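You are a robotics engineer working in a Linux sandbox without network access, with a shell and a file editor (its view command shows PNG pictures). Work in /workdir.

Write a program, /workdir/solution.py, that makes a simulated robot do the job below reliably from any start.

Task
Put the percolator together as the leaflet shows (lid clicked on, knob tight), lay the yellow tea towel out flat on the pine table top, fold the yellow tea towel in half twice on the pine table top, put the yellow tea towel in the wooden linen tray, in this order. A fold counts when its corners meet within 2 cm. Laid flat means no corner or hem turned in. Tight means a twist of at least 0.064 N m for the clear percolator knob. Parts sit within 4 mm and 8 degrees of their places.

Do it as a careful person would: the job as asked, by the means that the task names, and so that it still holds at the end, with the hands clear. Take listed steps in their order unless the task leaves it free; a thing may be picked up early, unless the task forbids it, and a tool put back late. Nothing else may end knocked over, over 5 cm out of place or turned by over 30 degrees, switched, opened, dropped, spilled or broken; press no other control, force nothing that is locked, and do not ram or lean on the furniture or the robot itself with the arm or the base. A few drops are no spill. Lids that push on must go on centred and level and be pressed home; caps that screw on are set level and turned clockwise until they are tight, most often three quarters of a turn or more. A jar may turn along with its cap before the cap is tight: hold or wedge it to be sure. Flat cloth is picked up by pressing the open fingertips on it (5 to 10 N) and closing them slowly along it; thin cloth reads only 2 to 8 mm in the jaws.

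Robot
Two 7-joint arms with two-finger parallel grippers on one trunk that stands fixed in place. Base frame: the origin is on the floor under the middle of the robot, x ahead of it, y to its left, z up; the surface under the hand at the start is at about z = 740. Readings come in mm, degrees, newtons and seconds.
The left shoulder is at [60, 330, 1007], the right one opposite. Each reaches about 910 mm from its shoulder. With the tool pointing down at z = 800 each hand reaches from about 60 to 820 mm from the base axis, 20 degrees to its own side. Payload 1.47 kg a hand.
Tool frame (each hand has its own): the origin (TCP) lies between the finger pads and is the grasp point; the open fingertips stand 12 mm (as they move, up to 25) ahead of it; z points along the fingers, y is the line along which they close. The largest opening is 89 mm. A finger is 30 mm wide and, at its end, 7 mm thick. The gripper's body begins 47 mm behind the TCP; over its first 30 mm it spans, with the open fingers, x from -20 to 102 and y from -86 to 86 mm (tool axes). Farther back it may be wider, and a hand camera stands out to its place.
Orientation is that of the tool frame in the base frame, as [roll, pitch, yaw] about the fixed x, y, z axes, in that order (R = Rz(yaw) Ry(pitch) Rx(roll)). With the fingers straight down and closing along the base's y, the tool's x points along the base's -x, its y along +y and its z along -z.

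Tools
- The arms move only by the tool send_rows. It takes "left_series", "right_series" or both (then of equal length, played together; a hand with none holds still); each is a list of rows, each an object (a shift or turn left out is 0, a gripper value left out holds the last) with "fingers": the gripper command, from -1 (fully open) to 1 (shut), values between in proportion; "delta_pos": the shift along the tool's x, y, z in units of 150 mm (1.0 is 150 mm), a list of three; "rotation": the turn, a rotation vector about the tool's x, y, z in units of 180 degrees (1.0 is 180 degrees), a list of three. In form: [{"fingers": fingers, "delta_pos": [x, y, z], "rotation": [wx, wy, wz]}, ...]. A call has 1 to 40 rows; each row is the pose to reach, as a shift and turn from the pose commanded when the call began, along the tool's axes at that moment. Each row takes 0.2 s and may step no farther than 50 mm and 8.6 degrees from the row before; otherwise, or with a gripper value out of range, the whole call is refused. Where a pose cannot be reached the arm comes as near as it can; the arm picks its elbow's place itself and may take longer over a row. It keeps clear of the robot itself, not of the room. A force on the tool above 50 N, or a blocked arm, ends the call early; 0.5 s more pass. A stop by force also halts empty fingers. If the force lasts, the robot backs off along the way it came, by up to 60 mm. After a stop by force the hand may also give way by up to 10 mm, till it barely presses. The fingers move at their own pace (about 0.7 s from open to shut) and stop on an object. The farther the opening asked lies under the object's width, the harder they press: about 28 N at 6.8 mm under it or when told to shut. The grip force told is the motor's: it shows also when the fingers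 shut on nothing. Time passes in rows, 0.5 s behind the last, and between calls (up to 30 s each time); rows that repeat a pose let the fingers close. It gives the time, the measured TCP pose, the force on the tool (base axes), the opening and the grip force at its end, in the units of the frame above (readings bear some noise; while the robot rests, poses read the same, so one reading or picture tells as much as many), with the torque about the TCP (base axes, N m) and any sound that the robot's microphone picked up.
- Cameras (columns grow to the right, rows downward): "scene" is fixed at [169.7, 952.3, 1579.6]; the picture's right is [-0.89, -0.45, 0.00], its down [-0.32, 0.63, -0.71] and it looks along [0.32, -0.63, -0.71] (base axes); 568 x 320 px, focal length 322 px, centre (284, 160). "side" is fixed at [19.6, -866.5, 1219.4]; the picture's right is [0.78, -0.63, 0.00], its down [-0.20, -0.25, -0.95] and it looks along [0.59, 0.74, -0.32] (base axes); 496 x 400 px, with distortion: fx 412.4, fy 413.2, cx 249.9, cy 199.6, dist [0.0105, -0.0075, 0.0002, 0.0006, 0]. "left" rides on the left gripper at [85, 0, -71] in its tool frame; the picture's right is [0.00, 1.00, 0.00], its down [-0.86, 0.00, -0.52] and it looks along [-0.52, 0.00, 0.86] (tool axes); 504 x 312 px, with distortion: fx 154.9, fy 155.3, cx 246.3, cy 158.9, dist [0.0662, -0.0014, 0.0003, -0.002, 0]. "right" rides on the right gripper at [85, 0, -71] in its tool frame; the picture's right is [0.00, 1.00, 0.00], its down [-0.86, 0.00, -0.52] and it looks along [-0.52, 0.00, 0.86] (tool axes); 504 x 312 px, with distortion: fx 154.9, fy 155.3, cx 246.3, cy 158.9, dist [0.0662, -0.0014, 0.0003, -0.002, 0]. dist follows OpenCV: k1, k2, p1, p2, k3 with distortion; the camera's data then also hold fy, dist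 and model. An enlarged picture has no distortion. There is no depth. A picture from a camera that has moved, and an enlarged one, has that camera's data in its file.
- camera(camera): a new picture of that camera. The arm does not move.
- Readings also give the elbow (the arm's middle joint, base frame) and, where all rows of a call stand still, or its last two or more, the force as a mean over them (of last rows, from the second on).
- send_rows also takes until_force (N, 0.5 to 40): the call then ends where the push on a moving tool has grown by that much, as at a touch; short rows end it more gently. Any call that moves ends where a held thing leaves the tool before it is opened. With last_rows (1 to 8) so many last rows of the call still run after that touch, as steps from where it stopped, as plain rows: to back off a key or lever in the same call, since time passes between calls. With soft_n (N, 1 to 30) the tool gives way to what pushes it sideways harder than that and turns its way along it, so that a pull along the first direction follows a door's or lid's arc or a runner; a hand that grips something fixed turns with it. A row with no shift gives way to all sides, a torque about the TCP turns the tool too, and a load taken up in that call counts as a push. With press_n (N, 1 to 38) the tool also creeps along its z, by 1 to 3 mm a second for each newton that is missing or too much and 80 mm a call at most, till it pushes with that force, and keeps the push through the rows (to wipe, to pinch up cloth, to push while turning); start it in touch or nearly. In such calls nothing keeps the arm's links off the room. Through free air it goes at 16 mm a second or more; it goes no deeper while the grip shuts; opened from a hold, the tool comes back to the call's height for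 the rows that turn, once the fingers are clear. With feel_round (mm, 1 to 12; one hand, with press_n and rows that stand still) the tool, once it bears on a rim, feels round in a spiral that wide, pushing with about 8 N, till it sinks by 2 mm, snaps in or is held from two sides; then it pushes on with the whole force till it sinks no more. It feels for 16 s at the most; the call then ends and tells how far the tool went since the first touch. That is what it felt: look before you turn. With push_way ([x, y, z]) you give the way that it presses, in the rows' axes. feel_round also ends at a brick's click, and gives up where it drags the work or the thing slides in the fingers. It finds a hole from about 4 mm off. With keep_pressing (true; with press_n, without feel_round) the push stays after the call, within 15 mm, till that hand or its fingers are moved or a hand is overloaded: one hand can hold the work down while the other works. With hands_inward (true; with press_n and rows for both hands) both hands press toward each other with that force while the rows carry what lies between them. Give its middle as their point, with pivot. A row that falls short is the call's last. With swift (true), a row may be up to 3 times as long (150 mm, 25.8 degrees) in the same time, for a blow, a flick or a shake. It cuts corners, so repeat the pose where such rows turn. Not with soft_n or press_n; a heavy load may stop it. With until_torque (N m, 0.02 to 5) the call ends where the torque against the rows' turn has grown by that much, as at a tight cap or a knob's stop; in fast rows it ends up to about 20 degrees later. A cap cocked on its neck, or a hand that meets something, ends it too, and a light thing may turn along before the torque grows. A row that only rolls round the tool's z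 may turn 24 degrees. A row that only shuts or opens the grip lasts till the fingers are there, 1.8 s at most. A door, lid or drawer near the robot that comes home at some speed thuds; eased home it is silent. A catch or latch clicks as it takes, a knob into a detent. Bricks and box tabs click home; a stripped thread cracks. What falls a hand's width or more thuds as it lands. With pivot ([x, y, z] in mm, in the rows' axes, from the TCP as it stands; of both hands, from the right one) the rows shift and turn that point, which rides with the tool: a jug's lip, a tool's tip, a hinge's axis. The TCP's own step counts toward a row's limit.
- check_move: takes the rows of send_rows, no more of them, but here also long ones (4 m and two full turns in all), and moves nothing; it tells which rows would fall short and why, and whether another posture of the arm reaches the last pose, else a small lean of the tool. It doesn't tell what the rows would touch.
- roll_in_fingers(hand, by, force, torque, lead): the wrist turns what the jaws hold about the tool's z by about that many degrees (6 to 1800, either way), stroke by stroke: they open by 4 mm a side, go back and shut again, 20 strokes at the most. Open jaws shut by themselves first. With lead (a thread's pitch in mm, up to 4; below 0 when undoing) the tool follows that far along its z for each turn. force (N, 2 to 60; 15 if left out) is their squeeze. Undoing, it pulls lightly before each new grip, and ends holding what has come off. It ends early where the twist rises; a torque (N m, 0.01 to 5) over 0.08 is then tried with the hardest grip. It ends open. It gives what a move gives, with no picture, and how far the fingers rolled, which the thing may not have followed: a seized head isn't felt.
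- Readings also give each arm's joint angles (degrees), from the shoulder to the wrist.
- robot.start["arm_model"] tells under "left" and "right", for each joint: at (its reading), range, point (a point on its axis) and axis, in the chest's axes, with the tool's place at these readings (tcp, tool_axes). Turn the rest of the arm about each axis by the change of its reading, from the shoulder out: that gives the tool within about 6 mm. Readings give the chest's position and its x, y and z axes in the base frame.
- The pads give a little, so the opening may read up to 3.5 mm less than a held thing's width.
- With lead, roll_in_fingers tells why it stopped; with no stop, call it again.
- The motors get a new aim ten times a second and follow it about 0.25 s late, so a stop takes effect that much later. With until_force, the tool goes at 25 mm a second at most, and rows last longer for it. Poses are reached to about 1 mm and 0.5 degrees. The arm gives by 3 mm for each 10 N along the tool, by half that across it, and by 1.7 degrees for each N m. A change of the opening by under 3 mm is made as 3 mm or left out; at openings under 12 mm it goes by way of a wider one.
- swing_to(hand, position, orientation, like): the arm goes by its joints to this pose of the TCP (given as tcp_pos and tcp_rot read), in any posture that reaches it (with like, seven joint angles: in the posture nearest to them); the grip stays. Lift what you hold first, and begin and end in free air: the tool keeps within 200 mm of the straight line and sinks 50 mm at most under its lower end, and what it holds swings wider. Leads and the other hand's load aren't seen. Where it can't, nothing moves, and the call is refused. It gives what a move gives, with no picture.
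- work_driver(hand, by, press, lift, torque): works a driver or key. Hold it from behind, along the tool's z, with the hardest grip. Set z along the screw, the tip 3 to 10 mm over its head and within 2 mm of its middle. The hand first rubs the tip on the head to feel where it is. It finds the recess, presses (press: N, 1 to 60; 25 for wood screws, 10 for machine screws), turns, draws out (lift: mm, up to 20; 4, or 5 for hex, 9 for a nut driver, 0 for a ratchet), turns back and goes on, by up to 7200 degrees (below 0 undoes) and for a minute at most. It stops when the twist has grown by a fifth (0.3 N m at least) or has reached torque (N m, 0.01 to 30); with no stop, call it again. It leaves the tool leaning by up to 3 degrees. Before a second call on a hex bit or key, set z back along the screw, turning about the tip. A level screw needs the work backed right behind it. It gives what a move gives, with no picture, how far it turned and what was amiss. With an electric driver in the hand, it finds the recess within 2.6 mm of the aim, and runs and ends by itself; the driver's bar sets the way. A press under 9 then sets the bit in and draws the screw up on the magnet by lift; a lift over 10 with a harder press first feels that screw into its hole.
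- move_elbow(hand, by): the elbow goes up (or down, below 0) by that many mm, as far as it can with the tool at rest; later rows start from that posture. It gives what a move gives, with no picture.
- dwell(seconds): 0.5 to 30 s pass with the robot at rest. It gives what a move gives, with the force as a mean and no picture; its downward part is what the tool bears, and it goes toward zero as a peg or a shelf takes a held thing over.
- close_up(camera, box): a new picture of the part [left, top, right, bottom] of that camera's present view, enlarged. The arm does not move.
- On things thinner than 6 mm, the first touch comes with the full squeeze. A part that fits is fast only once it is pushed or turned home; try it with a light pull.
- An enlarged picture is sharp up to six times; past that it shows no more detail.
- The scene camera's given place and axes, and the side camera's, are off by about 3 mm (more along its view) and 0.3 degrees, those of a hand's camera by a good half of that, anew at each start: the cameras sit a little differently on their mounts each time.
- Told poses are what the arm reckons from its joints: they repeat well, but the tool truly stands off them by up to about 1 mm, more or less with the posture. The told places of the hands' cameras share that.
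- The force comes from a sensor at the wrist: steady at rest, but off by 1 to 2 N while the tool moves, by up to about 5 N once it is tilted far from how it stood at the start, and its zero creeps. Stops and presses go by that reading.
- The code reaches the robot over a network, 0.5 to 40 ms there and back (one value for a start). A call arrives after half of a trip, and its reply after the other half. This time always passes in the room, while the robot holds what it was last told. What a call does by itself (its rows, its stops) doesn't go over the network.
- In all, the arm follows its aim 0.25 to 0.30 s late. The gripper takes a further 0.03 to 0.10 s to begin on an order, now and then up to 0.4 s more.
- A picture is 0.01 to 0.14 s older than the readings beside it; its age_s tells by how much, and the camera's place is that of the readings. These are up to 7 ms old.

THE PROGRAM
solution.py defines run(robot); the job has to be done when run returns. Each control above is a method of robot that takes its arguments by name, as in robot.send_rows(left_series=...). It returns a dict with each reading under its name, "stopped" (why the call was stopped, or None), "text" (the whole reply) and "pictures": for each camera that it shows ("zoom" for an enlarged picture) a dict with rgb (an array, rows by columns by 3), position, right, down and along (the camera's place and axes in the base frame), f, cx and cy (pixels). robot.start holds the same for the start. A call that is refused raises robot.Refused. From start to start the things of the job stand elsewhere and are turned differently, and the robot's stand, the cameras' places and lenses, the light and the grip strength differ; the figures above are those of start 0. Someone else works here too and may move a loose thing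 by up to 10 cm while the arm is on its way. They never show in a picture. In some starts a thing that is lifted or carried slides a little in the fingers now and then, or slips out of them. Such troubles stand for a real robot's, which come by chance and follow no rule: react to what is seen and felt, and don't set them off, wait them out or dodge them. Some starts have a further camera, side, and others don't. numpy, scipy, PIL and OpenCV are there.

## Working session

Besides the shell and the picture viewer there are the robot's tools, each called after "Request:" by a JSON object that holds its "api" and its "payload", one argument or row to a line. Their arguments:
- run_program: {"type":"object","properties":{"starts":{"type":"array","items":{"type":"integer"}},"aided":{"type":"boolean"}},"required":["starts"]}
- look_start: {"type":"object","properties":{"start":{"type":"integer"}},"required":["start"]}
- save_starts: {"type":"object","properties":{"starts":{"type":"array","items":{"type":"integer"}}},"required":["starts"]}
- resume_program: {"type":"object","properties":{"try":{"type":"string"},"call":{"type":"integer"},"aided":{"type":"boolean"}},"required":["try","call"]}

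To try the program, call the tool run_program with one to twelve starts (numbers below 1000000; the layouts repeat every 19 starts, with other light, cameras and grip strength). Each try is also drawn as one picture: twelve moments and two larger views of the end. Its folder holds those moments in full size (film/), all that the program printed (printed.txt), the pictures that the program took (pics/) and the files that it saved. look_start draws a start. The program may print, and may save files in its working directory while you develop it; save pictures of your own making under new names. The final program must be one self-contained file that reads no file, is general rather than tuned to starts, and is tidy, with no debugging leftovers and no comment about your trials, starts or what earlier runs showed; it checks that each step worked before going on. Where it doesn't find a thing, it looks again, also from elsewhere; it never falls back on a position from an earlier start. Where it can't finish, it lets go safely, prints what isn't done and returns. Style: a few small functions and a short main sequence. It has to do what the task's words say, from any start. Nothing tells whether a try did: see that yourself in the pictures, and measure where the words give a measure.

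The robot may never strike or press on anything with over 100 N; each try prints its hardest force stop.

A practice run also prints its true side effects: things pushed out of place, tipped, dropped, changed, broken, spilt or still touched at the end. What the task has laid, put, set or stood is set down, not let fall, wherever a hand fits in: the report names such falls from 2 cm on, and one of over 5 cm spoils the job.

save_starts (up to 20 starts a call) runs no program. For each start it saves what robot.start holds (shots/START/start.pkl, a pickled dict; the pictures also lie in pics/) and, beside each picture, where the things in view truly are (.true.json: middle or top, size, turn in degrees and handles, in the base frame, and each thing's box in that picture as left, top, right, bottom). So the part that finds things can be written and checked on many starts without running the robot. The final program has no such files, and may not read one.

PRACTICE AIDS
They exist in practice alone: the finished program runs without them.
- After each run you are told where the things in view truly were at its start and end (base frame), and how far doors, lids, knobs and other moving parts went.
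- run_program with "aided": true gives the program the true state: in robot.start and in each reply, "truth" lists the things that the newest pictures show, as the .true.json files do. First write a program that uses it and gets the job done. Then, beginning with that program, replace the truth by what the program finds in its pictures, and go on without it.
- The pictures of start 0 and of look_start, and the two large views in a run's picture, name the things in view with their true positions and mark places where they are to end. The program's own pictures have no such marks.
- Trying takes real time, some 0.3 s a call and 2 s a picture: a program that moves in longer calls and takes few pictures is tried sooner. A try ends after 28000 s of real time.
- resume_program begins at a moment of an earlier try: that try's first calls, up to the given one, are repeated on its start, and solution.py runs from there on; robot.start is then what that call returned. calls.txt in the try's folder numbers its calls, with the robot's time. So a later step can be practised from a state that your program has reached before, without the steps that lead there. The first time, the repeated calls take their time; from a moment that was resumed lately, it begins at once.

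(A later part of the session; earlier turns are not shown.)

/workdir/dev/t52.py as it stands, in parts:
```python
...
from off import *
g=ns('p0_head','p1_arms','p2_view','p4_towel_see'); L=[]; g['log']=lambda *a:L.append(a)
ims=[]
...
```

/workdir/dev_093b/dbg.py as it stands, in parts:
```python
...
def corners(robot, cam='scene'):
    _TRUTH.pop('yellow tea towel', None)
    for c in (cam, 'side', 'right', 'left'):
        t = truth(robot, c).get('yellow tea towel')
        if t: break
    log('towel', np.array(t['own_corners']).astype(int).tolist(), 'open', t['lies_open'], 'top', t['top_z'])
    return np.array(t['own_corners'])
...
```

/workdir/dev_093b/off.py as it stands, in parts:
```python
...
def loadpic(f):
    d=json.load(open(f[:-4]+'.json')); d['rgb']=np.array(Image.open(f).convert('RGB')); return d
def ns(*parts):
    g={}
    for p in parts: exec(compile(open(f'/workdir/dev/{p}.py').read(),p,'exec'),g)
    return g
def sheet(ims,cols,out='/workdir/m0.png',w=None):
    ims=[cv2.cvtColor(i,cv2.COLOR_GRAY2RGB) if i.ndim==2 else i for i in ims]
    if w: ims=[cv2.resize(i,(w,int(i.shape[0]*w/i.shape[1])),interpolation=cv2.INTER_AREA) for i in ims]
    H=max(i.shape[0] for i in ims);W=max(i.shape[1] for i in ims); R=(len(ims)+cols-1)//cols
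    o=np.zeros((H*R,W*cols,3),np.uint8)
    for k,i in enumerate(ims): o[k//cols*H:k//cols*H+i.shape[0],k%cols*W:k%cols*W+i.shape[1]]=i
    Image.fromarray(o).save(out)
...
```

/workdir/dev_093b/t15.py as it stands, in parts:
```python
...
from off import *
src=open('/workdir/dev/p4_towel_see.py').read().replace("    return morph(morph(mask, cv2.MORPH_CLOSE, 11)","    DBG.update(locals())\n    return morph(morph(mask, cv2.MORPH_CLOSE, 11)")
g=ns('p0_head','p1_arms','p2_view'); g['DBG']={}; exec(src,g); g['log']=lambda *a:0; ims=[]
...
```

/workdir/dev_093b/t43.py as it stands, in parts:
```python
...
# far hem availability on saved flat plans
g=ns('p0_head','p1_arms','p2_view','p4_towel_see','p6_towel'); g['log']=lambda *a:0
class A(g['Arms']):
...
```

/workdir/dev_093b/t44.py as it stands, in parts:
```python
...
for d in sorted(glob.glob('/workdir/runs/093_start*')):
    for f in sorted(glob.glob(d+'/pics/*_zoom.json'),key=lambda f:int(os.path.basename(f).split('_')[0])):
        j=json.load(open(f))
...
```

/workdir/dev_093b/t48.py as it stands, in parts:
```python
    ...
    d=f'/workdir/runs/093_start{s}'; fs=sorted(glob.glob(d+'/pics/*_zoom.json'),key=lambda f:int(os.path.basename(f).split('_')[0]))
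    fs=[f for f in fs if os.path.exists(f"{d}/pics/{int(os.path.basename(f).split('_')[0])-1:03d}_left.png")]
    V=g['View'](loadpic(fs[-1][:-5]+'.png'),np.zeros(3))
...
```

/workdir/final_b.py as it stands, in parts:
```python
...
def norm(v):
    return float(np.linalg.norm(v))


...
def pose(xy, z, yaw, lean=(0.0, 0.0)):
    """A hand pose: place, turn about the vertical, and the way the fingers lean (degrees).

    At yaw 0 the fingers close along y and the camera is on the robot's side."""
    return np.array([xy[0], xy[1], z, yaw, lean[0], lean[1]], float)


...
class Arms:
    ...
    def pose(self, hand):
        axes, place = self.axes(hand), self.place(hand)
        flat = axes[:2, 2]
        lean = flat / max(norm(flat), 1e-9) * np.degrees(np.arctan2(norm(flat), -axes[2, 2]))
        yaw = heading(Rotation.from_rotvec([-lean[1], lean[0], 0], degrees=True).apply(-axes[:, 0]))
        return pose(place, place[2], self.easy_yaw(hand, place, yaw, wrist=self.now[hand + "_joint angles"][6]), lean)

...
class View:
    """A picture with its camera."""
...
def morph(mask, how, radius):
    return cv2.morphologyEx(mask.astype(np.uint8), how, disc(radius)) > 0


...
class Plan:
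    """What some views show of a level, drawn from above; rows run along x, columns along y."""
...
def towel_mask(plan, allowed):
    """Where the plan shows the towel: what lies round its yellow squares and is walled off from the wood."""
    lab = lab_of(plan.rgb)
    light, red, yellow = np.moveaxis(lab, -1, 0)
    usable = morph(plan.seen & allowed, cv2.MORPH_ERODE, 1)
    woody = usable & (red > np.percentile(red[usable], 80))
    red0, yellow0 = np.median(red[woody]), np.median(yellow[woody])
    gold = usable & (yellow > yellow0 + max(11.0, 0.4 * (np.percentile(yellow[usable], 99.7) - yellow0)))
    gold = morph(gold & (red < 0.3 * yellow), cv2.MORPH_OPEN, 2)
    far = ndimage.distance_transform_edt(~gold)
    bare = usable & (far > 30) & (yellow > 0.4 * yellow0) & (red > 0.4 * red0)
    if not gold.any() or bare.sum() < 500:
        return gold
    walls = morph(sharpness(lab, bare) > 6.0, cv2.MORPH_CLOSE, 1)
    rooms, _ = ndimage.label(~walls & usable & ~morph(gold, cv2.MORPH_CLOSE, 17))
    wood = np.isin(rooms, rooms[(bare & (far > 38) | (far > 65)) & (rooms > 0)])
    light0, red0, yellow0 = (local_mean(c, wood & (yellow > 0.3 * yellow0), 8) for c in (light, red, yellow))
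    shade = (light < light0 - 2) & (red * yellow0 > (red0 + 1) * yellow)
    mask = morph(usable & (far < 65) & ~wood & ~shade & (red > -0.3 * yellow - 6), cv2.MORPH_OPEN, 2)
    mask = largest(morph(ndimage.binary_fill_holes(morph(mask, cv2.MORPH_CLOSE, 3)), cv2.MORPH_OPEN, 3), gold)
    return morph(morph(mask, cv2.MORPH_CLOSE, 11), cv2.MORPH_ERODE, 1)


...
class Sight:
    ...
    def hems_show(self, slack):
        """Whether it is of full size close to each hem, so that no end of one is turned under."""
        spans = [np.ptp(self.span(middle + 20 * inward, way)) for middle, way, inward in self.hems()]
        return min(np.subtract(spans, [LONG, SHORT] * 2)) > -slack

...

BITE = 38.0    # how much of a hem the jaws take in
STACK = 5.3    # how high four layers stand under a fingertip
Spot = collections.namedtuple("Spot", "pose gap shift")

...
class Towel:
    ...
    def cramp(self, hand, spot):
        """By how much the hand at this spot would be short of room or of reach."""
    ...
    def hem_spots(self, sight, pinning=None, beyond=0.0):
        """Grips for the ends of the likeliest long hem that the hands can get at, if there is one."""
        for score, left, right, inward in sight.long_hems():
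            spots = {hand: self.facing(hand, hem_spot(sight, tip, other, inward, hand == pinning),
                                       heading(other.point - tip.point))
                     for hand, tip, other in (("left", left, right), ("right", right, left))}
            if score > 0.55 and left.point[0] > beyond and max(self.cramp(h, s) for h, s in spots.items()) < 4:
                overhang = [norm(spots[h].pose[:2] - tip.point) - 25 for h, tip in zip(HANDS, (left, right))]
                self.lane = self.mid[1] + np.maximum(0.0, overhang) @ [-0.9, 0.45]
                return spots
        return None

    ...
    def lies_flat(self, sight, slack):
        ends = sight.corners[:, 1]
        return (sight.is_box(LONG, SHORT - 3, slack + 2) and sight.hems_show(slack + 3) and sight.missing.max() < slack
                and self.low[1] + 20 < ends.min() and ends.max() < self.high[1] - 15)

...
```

View /workdir/m0.png

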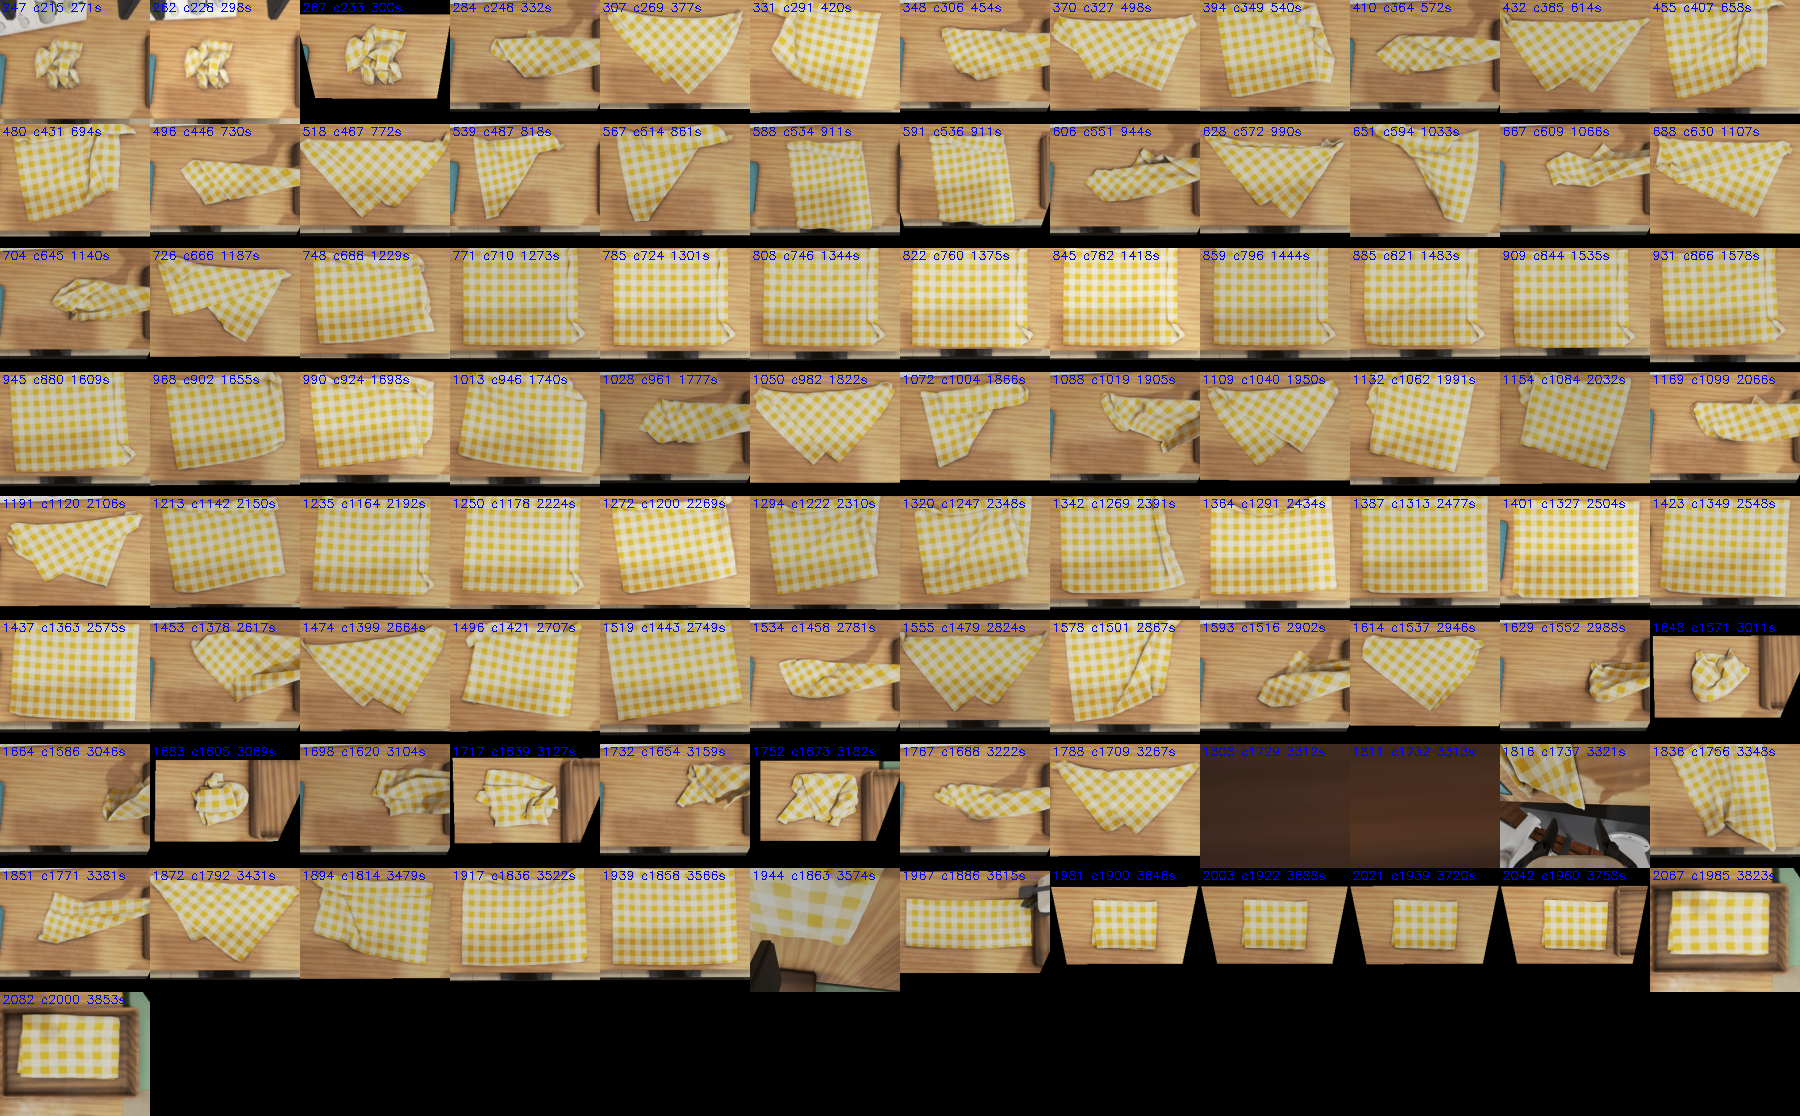

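View /workdir/m1.png

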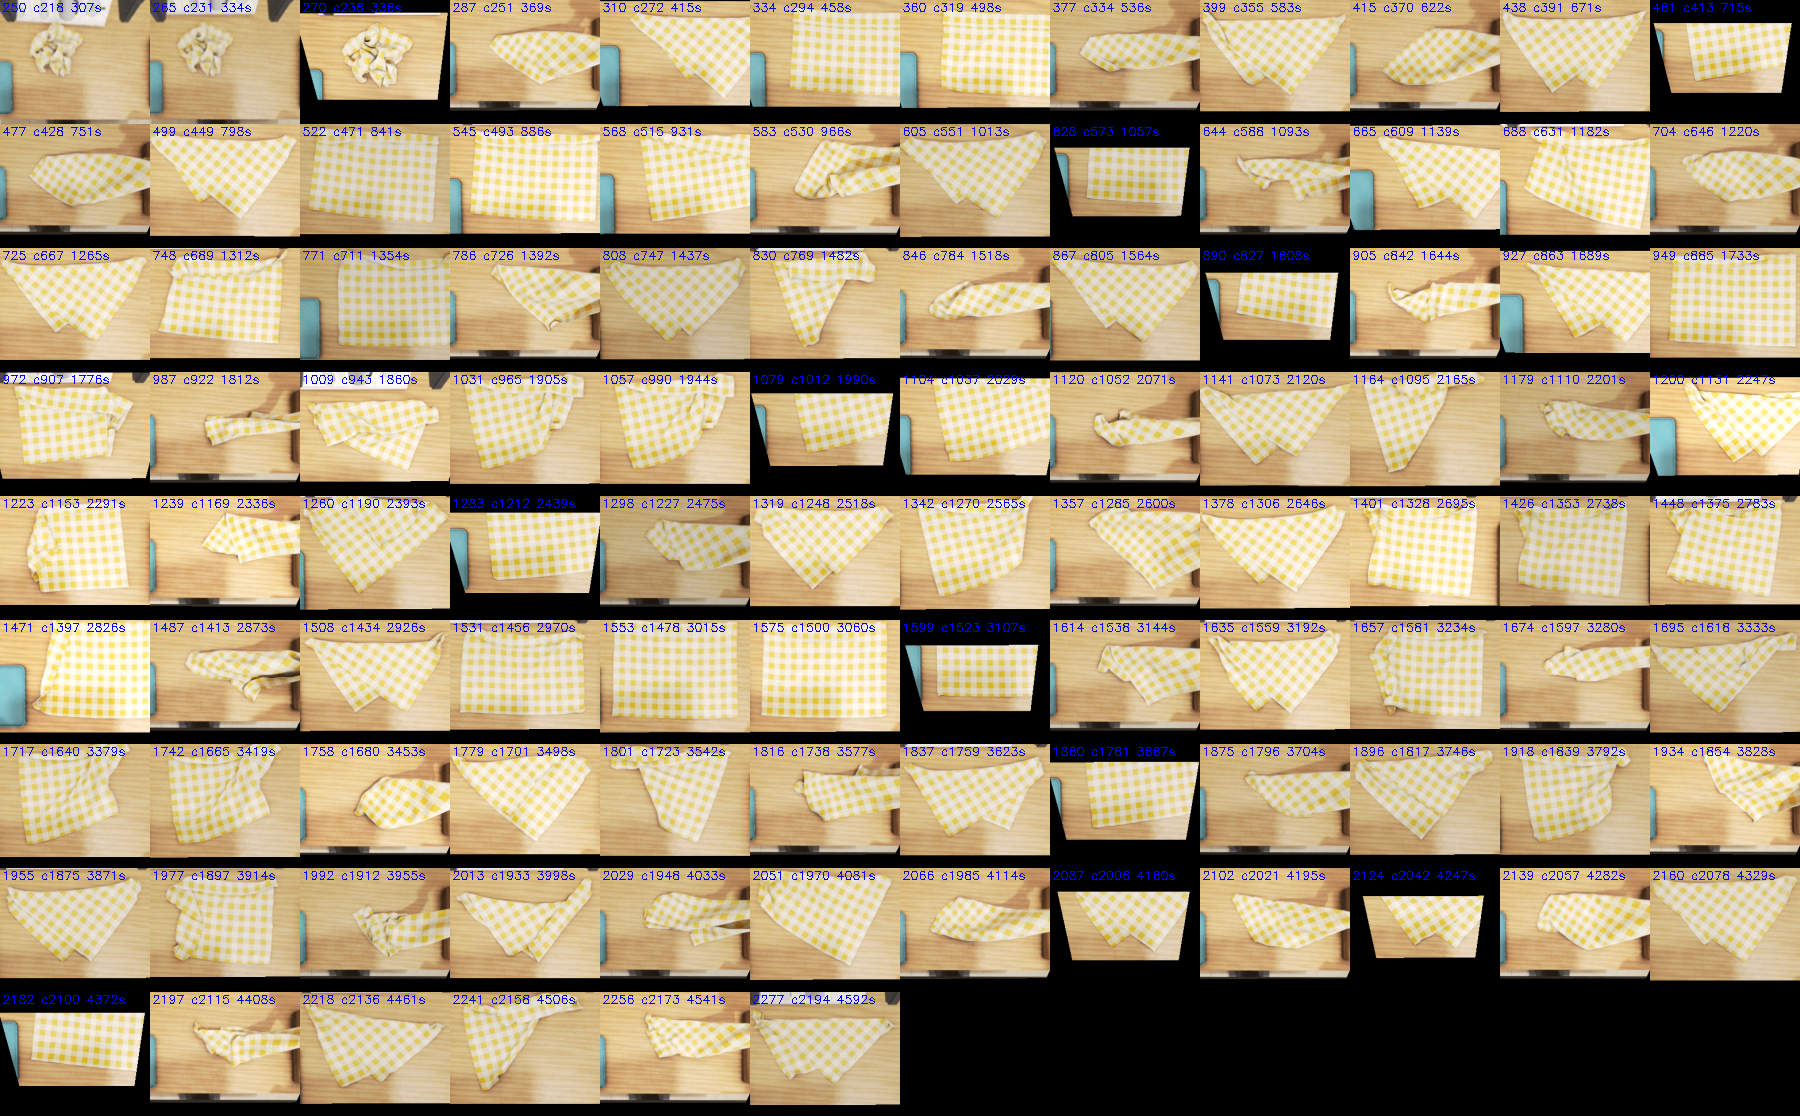

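View /workdir/runs/094_start128/film.png

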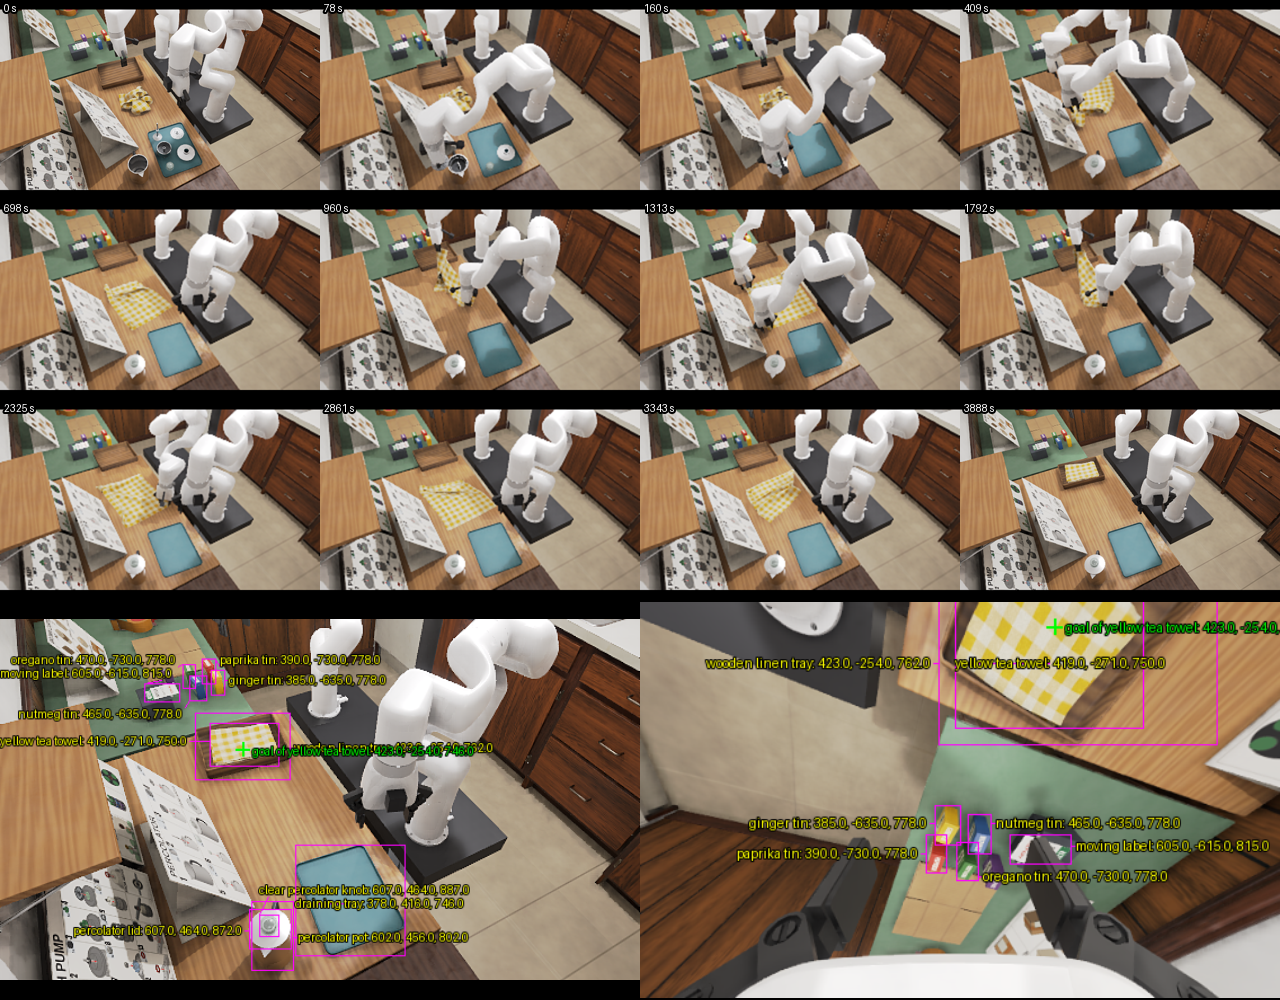

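```bash
cd /workdir && sed -n 1708,1760p runs/094_start128/calls.txt | tr '\n' ';'; echo; cd runs/094_start128/pics; ls | awk -F_ '$1>=1784 && $1<=1840' | grep json | sort -n | while read f; do python3 -c "
import json,sys; j=json.load(open('$f')); print('$f',[round(v) for v in j['position']],[round(v,2) for v in j['along']],[round(v,2) for v in j['right']])"; done
cd /workdir; cat > dev/t53.py <<'EOF'
import sys,os; sys.path.insert(0,'/workdir/dev')
from off import *
g=ns('p0_head','p1_arms','p2_view','p4_towel_see','p7_room','p6_towel'); L=[]; g['log']=lambda *a:L.append(a)
class A(g['Arms']):
    def __init__(s): s.shoulder={'left':np.array([60.,330]),'right':np.array([60.,-330])}
Z={128:(220,-355,642,285),131:(220,-355,642,245)}
ims=[]
for a in sys.argv[1:]:
    s,nn=a.split(':'); z=np.array(Z[int(s)],float); T=g['Towel'](A(),None,z[:2],z[2:])
    for n in nn.split(','):
        V=g['View'](loadpic(f'/workdir/runs/094_start{s}/pics/{int(n):03d}_zoom.png'),np.zeros(3))
        P=g['Plan']([V],z[:2]-[10,20],z[2:]+[10,60],742); S=g['Sight'](P,(P.xy>T.low+2).all(-1)&(P.xy[...,0]<T.high[0]-2))
        L.clear(); ok=T.lies_flat(S,10); S.hems_show(10); sp=T.hem_spots(S)
        print(s,n,ok,round(S.share,2),S.corners.round().astype(int).tolist(),[tuple(np.round(x,0).tolist() if isinstance(x,(np.ndarray,float,np.floating)) else x for x in l[(4 if 'box' in l[0] else 1):]) for l in L[:2]],[l[1:] for l in L if l[0]=='HEM'],{h:q.pose.round().tolist() for h,q in (sp or {}).items()},T.level_yaw,T.lane)
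        im=P.rgb.copy(); px=lambda p:tuple(int(v) for v in (p-P.low)[::-1])
        cv2.polylines(im,[np.array([px(p) for p in S.outline])],True,(0,0,255),1)
        for h,q in (sp or {}).items():
            a_,b_=g['toward'](q.pose[3]),g['toward'](q.pose[3]+90)
            for k in(-1,1): cv2.line(im,px(q.pose[:2]+k*b_*q.gap/2-15*a_),px(q.pose[:2]+k*b_*q.gap/2+15*a_),(0,0,0),3)
        im=np.ascontiguousarray(im[::-1,::-1]); cv2.putText(im,f'{s} {n}',(2,20),0,0.7,(255,0,255),2); ims.append(im)
sheet(ims,4,w=450)
EOF
python3 dev/t53.py 128:1788,771,1387,1423,1437 131:332,334,459,520,522,543,545,626,1573,1575,1597
```

```text
1708 3267.2 s camera;1709 3267.2 s close_up;1710 3271.4 s send_rows;1711 3272.5 s send_rows;1712 3273.7 s send_rows;1713 3274.8 s send_rows;1714 3277.4 s send_rows;1715 3278.8 s send_rows;1716 3287.5 s send_rows;1717 3288.6 s send_rows;1718 3289.9 s send_rows;1719 3293.3 s send_rows;1720 3294.2 s send_rows;1721 3301.2 s send_rows;1722 3302.1 s send_rows;1723 3304.4 s send_rows;1724 3306.3 s send_rows;1725 3308.7 s swing_to;1726 3309.9 s swing_to;1727 3311.5 s send_rows;1728 3311.5 s camera;1729 3311.5 s close_up;1730 3313.0 s send_rows;1731 3313.0 s camera;1732 3313.0 s close_up;1733 3313.9 s send_rows;1734 3316.9 s swing_to;1735 3321.2 s send_rows;1736 3321.2 s camera;1737 3321.2 s close_up;1738 3325.5 s send_rows;1739 3325.5 s camera;1740 3325.6 s close_up;1741 3327.4 s send_rows;1742 3328.6 s send_rows;1743 3330.1 s send_rows;1744 3330.8 s swing_to;1745 3331.6 s send_rows;1746 3332.7 s send_rows;1747 3337.6 s send_rows;1748 3341.3 s swing_to;1749 3342.6 s send_rows;1750 3343.3 s swing_to;1751 3344.1 s swing_to;1752 3347.4 s send_rows;1753 3347.4 s camera;1754 3347.4 s close_up;1755 3347.7 s camera;1756 3347.7 s close_up;1757 3351.3 s send_rows;1758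 3352.0 s swing_to;1759 3356.6 s send_rows;1760 3357.7 s send_rows;
1785_left.json [349, 6, 1201] [0.4, 0.0, -0.92] [-0.0, 1.0, 0.0]
1786_zoom.json [349, 6, 1201] [0.4, 0.0, -0.92] [-0.0, 1.0, 0.0]
1787_left.json [349, 6, 1201] [0.39, 0.0, -0.92] [-0.0, 1.0, 0.0]
1788_zoom.json [349, 6, 1201] [0.39, 0.0, -0.92] [-0.0, 1.0, 0.0]
1807_left.json [494, 9, 939] [-0.08, 1.0, -0.01] [-0.8, -0.06, 0.59]
1808_zoom.json [494, 8, 938] [-0.08, 1.0, -0.01] [-0.8, -0.06, 0.59]
1810_left.json [490, 3, 938] [-0.07, 1.0, -0.03] [-0.8, -0.04, 0.6]
1811_zoom.json [490, 3, 938] [-0.07, 1.0, -0.03] [-0.8, -0.04, 0.6]
1815_right.json [318, -234, 854] [-0.66, 0.42, -0.63] [-0.27, -0.91, -0.32]
1816_zoom.json [318, -234, 854] [-0.66, 0.42, -0.63] [-0.27, -0.91, -0.32]
1818_right.json [395, -446, 1143] [-0.22, 0.08, -0.97] [-0.33, -0.95, -0.0]
1819_zoom.json [395, -446, 1143] [-0.22, 0.08, -0.97] [-0.33, -0.95, -0.0]
1833_left.json [349, 6, 1201] [0.39, 0.0, -0.92] [-0.0, 1.0, 0.0]
1834_zoom.json [349, 6, 1201] [0.39, 0.0, -0.92] [-0.0, 1.0, 0.0]
1835_left.json [349, 6, 1201] [0.39, 0.0, -0.92] [-0.0, 1.0, 0.0]
1836_zoom.json [349, 6, 1201] [0.39, 0.0, -0.92] [-0.0, 1.0, 0.0]
128 1788 False 0.49 [[303, -586], [300, -72], [514, -242], [513, 273]] [([-435.0, -23.0, 27.0, -69.0], 'missing', [403.0, 17.0, 1.0, 3.0]), (1.0, [(44, 0), (44, 0)])] [(0.68, [(44, 0), (44, 0)])] {'left': [432.0, 152.0, 763.0, 43.0, 0.0, 0.0], 'right': [328.0, 55.0, 763.0, -137.0, 0.0, 0.0]} {'left': np.float64(90.0), 'right': np.float64(-90.0)} -44.54043829573688
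128 771 False 0.92 [[226, 211], [230, -190], [569, -188], [564, 212]] [([-34.0, 1.0, -35.0, 1.0], 'askew', 1, 'stray', 23.0, 'missing', 15.0), ([-35.0, -4.0, -36.0, -2.0], 'missing', [3.0, 15.0, 3.0, 6.0])] [(1.06, [(45, 0), (45, 0)])] {'left': [550.0, 194.0, 762.0, 96.0, -1.0, -0.0], 'right': [555.0, -169.0, 762.0, -88.0, -1.0, -0.0]} {'left': np.float64(94.45873132938084), 'right': np.float64(-88.63549801220427)} 15.0
128 1387 False 1.0 [[225, 223], [229, -211], [567, -209], [565, 228]] [([-1.0, 0.0, 2.0, 3.0], 'askew', 1, 'stray', 11.0, 'missing', 14.0), ([1.0, -2.0, 3.0, -4.0], 'missing', [14.0, 4.0, 1.0, 1.0])] [(1.12, [(45, 0), (45, 0)])] {'left': [552.0, 212.0, 762.0, 89.0, -1.0, 0.0], 'right': [555.0, -194.0, 762.0, -88.0, -1.0, -0.0]} {'left': np.float64(88.03915785459247), 'right': np.float64(-88.07721501286261)} 15.0
128 1423 False 0.97 [[225, 242], [225, -195], [549, -210], [559, 222]] [([2.0, -13.0, -3.0, -3.0], 'askew', 3, 'stray', 16.0, 'missing', 20.0), ([-4.0, -13.0, -4.0, -8.0], 'missing', [20.0, 2.0, 0.0, 1.0])] [(0.87, [(46, 0), (45, 0)])] {'left': [557.0, 206.0, 762.0, 38.0, 0.0, 0.0], 'right': [537.0, -194.0, 762.0, -94.0, -1.0, 0.0]} {'left': np.float64(41.24678538848403), 'right': np.float64(-90.62773594321627)} 15.0
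128 1437 False 0.97 [[225, 242], [225, -195], [549, -210], [559, 222]] [([2.0, -13.0, -3.0, -2.0], 'askew', 3, 'stray', 13.0, 'missing', 16.0), ([2.0, -13.0, -3.0, -6.0], 'missing', [16.0, 2.0, 0.0, 1.0])] [(0.94, [(45, 0), (45, 0)])] {'left': [558.0, 206.0, 762.0, 83.0, -1.0, 0.0], 'right': [537.0, -195.0, 762.0, -94.0, -1.0, 0.0]} {'left': np.float64(86.36230772661193), 'right': np.float64(-90.69454164689694)} 15.0
131 332 False 0.28 [[318, 166], [301, -105], [430, -83], [609, 146]] [([-179.0, -168.0, -163.0, -76.0], 'missing', [2.0, 10.0, 22.0, 22.0])] [] {} {'left': np.float64(42.71297486446352), 'right': np.float64(-89.99999999999997)} -25.0
131 334 False 0.71 [[318, 164], [294, -230], [580, -289], [592, 148]] [([-179.0, -159.0, -3.0, -54.0], 'missing', [2.0, 71.0, 12.0, 2.0]), (1.0, [(45, 0), (45, 0)])] [(1.13, [(45, 0), (45, 0)])] {'left': [586.0, 133.0, 762.0, 86.0, -1.0, 0.0], 'right': [565.0, -260.0, 762.0, -87.0, -1.0, -0.0]} {'left': np.float64(89.19096862674076), 'right': np.float64(-84.41186112059412)} -25.0
131 459 False 0.2 [[267, 139], [309, -100], [431, -67], [396, 159]] [([-199.0, -247.0, -233.0, -215.0], 'missing', [10.0, 3.0, 28.0, 18.0])] [] {} {'left': np.float64(89.19096862674076), 'right': np.float64(-84.41186112059412)} -25.0
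131 520 False 0.44 [[317, 193], [273, -230], [581, -262], [626, 161]] [([-10.0, -27.0, -10.0, -27.0], 'askew', 6, 'stray', 134.0, 'missing', 127.0), ([-142.0, -301.0, -39.0, -53.0], 'missing', [8.0, 127.0, 3.0, 24.0])] [(0.95, [(45, 0), (46, 0)])] {'left': [586.0, 138.0, 762.0, 87.0, -1.0, 0.0], 'right': [569.0, -237.0, 762.0, -63.0, 0.0, 0.0]} {'left': np.float64(90.19956631587473), 'right': np.float64(-60.4017503889262)} -25.0
131 522 False 0.71 [[322, 192], [280, -171], [581, -260], [606, 158]] [([-144.0, -226.0, -11.0, -53.0], 'missing', [4.0, 69.0, 2.0, 6.0]), (1.0, [(45, 0), (45, 0)])] [(1.06, [(45, 0), (45, 0)])] {'left': [589.0, 142.0, 762.0, 88.0, -1.0, 0.0], 'right': [566.0, -245.0, 762.0, -94.0, -1.0, 0.0]} {'left': np.float64(91.07689840488536), 'right': np.float64(-90.53019732555123)} -25.0
131 543 False 0.58 [[317, 220], [294, -156], [598, -176], [622, 201]] [([-138.0, -301.0, -59.0, -49.0], 'missing', [8.0, 77.0, 1.0, 9.0]), (1.0, [(45, 0), (44, 0)])] [(0.76, [(45, 0), (44, 0)])] {'left': [598.0, 184.0, 762.0, 86.0, -1.0, 0.0], 'right': [571.0, -75.0, 763.0, -93.0, 0.0, 0.0]} {'left': np.float64(89.22212804650746), 'right': np.float64(-90.0)} 10.604055320751044
131 545 False 0.75 [[320, 219], [297, -187], [597, -212], [601, 197]] [([-135.0, -186.0, -25.0, -51.0], 'missing', [6.0, 74.0, 0.0, 3.0]), (1.0, [(45, 0), (44, 0)])] [(0.9, [(45, 0), (44, 0)])] {'left': [597.0, 184.0, 762.0, 87.0, -1.0, 0.0], 'right': [571.0, -145.0, 763.0, -92.0, 0.0, 0.0]} {'left': np.float64(89.28190160196488), 'right': np.float64(-90.0)} -2.15377586887368
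131 626 False 0.2 [[292, 193], [272, -96], [381, -94], [400, 149]] [([-155.0, -234.0, -179.0, -228.0], 'missing', [10.0, 10.0, 2.0, 1.0])] [] {} {'left': np.float64(89.28190160196488), 'right': np.float64(-90.0)} -2.15377586887368
131 1573 False 0.96 [[263, 198], [260, -238], [587, -241], [587, 190]] [([1.0, -10.0, -5.0, -13.0], 'askew', 1, 'stray', 12.0, 'missing', 8.0), ([3.0, -4.0, -6.0, -13.0], 'missing', [6.0, 8.0, 3.0, 1.0])] [(1.16, [(45, 0), (45, 0)])] {'left': [284.0, 180.0, 762.0, 89.0, 1.0, -0.0], 'right': [278.0, -225.0, 762.0, -87.0, 1.0, 0.0]} {'left': np.float64(90.08616997909553), 'right': np.float64(-86.40024904967152)} -25.0
131 1575 False 0.96 [[262, 197], [261, -237], [586, -240], [587, 189]] [([-0.0, -12.0, -6.0, -12.0], 'askew', 2, 'stray', 13.0, 'missing', 8.0), ([1.0, -4.0, -6.0, -15.0], 'missing', [7.0, 8.0, 3.0, 1.0])] [(1.16, [(45, 0), (45, 0)])] {'left': [284.0, 179.0, 762.0, 90.0, 1.0, -0.0], 'right': [278.0, -225.0, 762.0, -87.0, 1.0, 0.0]} {'left': np.float64(90.49568976880767), 'right': np.float64(-86.28613948468316)} -25.0
131 1597 False 0.24 [[263, 194], [259, -85], [389, -83], [393, 192]] [([-157.0, -210.0, -159.0, -211.0], 'missing', [5.0, 1.0, 1.0, 18.0])] [] {} {'left': np.float64(90.49568976880767), 'right': np.float64(-86.28613948468316)} -25.0
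```

View /workdir/m0.png

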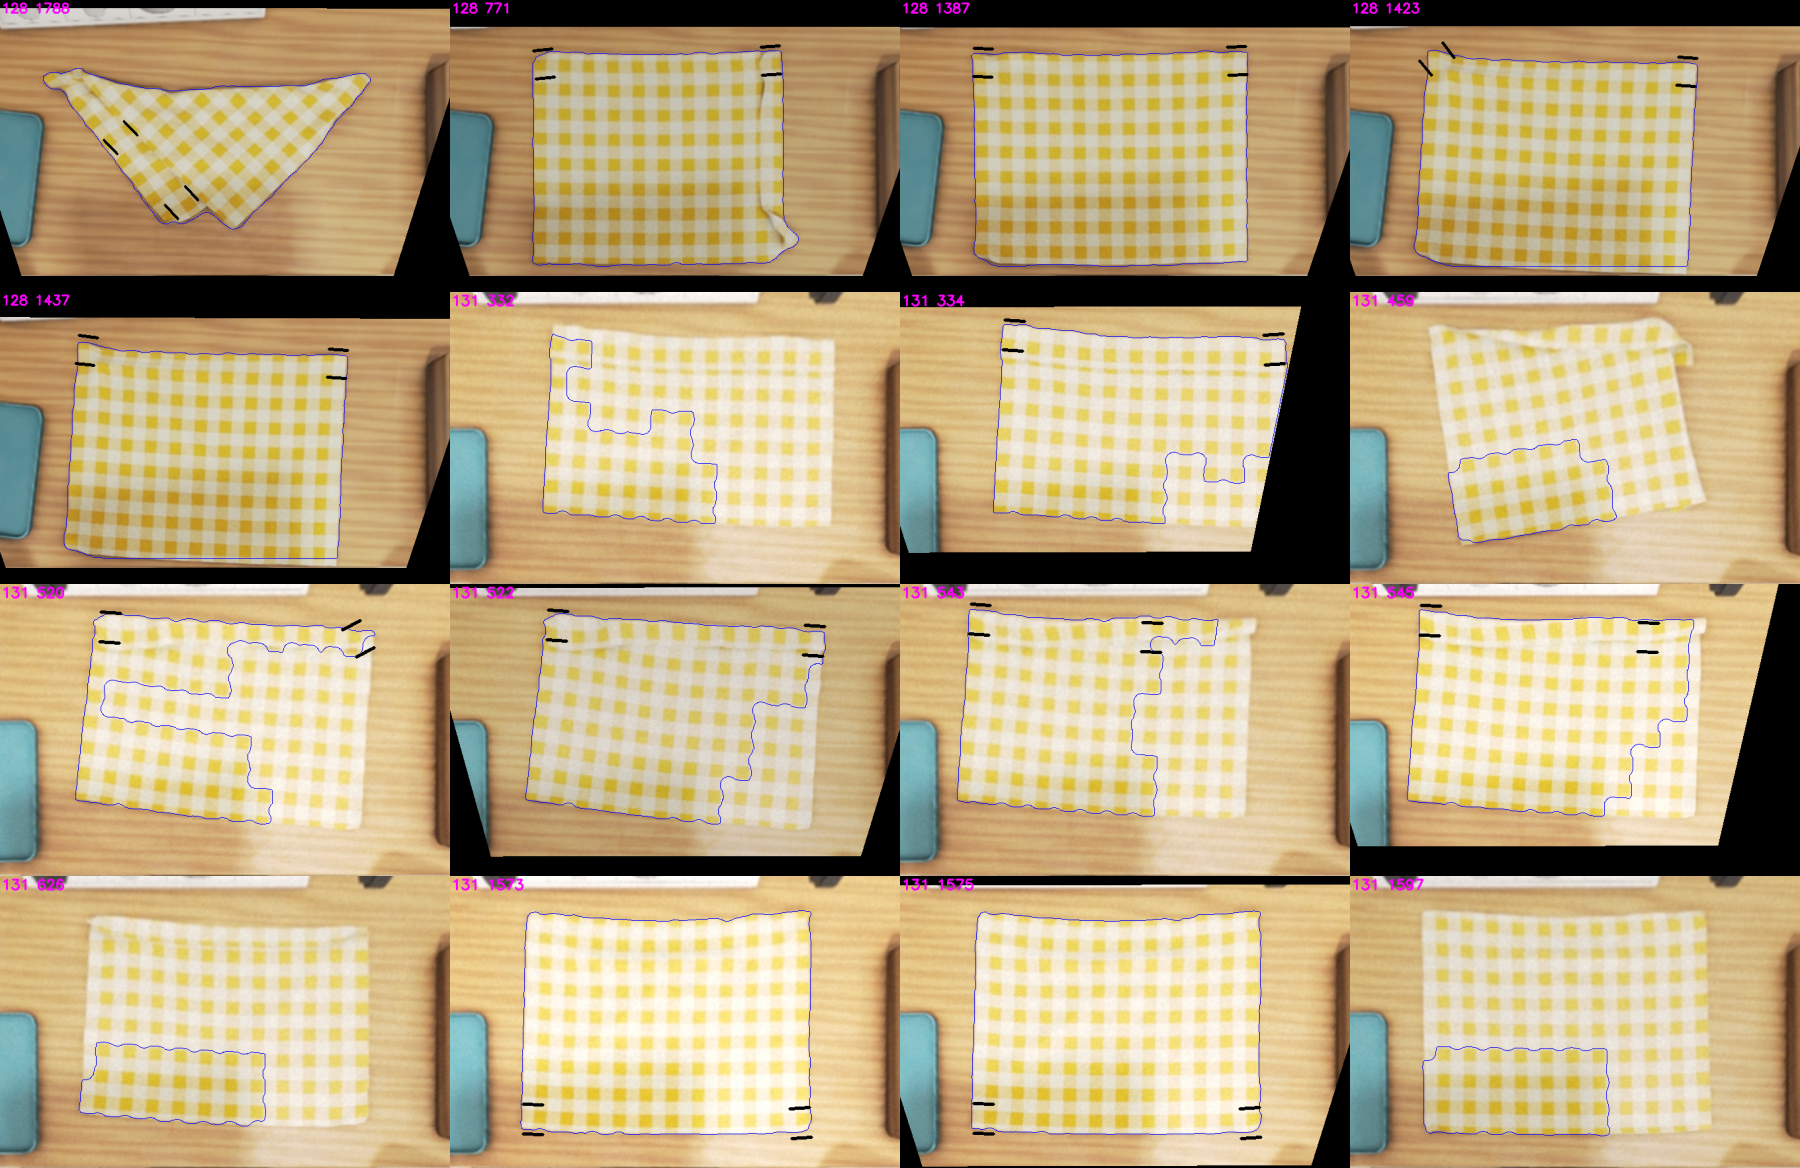

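```bash
cd /workdir && nproc && for s in 129 135 126 132 134 128; do echo $s $(stat -c %y runs/094_start$s/pics/$(ls runs/094_start$s/pics | sort -n | head -1) | cut -c12-19) $(stat -c %y runs/094_start$s/pics/$(ls runs/094_start$s/pics | sort -n | tail -1)| cut -c12-19) $(stat -c %y runs/094_start$s/film.png| cut -c12-19); done
python3 - <<'EOF'
p='/workdir/dev/p4_towel_see.py'; s=open(p).read()
s=s.replace('''    gold = morph(gold & (red < 0.3 * yellow), cv2.MORPH_OPEN, 2)
''','''    spots = (ndimage.white_tophat(yellow, 31) > 15) & (yellow > 0.7 * yellow0) & (np.abs(red) < 0.2 * yellow)
    pale = morph(usable & spots & (red < red0 - 6), cv2.MORPH_OPEN, 4)  # squares that glare has washed out
    gold = morph(gold & (red < 0.3 * yellow), cv2.MORPH_OPEN, 2) | pale
''')
open(p,'w').write(s)
p='/workdir/dev/p6_towel.py'; s=open(p).read()
s=s.replace('''            if score > 0.55 and left.point[0] > beyond and max(self.cramp(h, s) for h, s in spots.items()) < 4:
''','''            room = max(self.cramp(h, s) for h, s in spots.items()) < 4
            apart = norm(spots["left"].pose[:2] - spots["right"].pose[:2]) > HANDS_APART
            if score > 0.55 and left.point[0] > beyond and room and apart:
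''')
s=s.replace('''Spot = collections''','''HANDS_APART = 245.0  # any nearer, and the hands' cameras may meet
Spot = collections''',1)
s=s.replace("BITE = 38.0    #","BITE = 38.0          #").replace("STACK = 5.3    #","STACK = 5.3          #")
open(p,'w').write(s)
EOF
grep -n "def morph" -A6 dev/p2_view.py; grep -n "def largest" -A10 dev/p2_view.py; ./final.sh; cp solution.py cand_c.py; cp final_b.py solution.py
cat > dev/t54.py <<'EOF'
import sys,os,random; sys.path.insert(0,'/workdir/dev'); sys.path.insert(0,'/workdir')
os.environ['OMP_NUM_THREADS']='1'; os.environ['OPENBLAS_NUM_THREADS']='1'
from off import *
import final_b as B, cand_c as C, multiprocessing as mp
cv2.setNumThreads(1)
def one(f):
    n=int(os.path.basename(f).split('_')[0]); d=os.path.dirname(f)
    j=json.load(open(f)); V=B.View(loadpic(f[:-5]+'.png'),np.zeros(3))
    r=np.r_[(V.size/2-V.centre)/V.focal,1]@V.axes; c=np.floor(V.eye[:2]+r[:2]*(742-V.eye[2])/r[2])
    tray=j['position'][2]<1170
    if tray: P=B.Plan([V],c-175,c+175,752); al=P.seen
    else:
        fr=264 if int(d.split('start')[1].split('/')[0])%19 in (0,3,4,15) else 220
        P=B.Plan([V],(fr-10,-400),(660,330),742); al=(P.xy[...,0]>fr+2)&(P.xy[...,0]<640)&(P.xy[...,1]>-350)
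    try: a,b=B.towel_mask(P,al),C.towel_mask(P,al)
    except Exception as e: return f,-1,0,0,None
    df=int((a^b).sum()); im=None
    if df>400:
        im=P.rgb.copy()
        for m,col in((a,(255,0,0)),(b,(0,0,255))): cv2.drawContours(im,cv2.findContours(m.astype(np.uint8),0,1)[0],-1,col,2)
        im=np.ascontiguousarray(im[::-1,::-1]); cv2.putText(im,d[-8:-5]+f' {n}',(2,24),0,0.9,(255,0,255),2)
    return f,df,int(a.sum()),int(b.sum()),im
fs=[]; random.seed(1)
for d in sorted(glob.glob('/workdir/runs/09[34]_start*')):
    l=[f for f in sorted(glob.glob(d+'/pics/*_zoom.json'),key=lambda f:int(os.path.basename(f).split('_')[0])) if int(os.path.basename(f).split('_')[0])>275 and os.path.exists(f"{d}/pics/{int(os.path.basename(f).split('_')[0])-1:03d}_left.png")]
    k=30 if d.endswith('131') else 9
    fs+=random.sample(l[:-6],min(k,len(l)-6))+l[-6::2]+l[-1:]
with mp.Pool(os.cpu_count()) as p: R=p.map(one,fs,2)
df=np.array([r[1] for r in R]); print(len(R),[(t,int((df>t).sum())) for t in(-1,0,50,150,400)])
o=[r for r in R if r[4] is not None and '131/' not in r[0]]; print([(r[0][-24:],r[1:4]) for r in o])
ims=[r[4] for r in o][:20]+[r[4] for r in R if r[4] is not None and '131/' in r[0]][:16]
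sheet(ims,6,w=300)
EOF
time python3 dev/t54.py
```

```text
2
129 00:00:00 00:00:00 00:00:00
135 00:00:00 00:00:00 00:00:00
126 00:00:00 00:00:00 00:00:00
132 00:00:00 00:00:00 00:00:00
134 00:00:00 00:00:00 00:00:00
128 00:00:00 00:00:00 00:00:00
51:def morph(mask, how, radius):
52-    return cv2.morphologyEx(mask.astype(np.uint8), how, disc(radius)) > 0
53-
54-
55-def largest(mask, weight=None):
56-    labels, count = ndimage.label(mask)
57-    if not count:
55:def largest(mask, weight=None):
56-    labels, count = ndimage.label(mask)
57-    if not count:
58-        return mask
59-    return labels == 1 + np.argmax(ndimage.sum(mask if weight is None else weight, labels, range(1, count + 1)))
60-
61-
62-class Plan:
63-    """What some views show of a level, drawn from above; rows run along x, columns along y."""
64-
65-    def __init__(self, views, low, high, z, cell=1.0):
1541 solution.py
333 [(-1, 333), (0, 291), (50, 51), (150, 26), (400, 21)]
[('t115/pics/1030_zoom.json', (1765, 78101, 79866)), ('rt117/pics/301_zoom.json', (5235, 34928, 40157)), ('rt117/pics/333_zoom.json', (5073, 19215, 24270)), ('t117/pics/1335_zoom.json', (77148, 6917, 84065)), ('t117/pics/1166_zoom.json', (12206, 27214, 39408)), ('t117/pics/1373_zoom.json', (41062, 42084, 83132)), ('rt117/pics/639_zoom.json', (73931, 8349, 82276)), ('t117/pics/1529_zoom.json', (10545, 39932, 50477)), ('rt119/pics/474_zoom.json', (1528, 76732, 75286)), ('rt136/pics/489_zoom.json', (2252, 148015, 150259))]
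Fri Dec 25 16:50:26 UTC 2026
real	1m19.450s
user	2m25.956s
sys	0m7.542s
```

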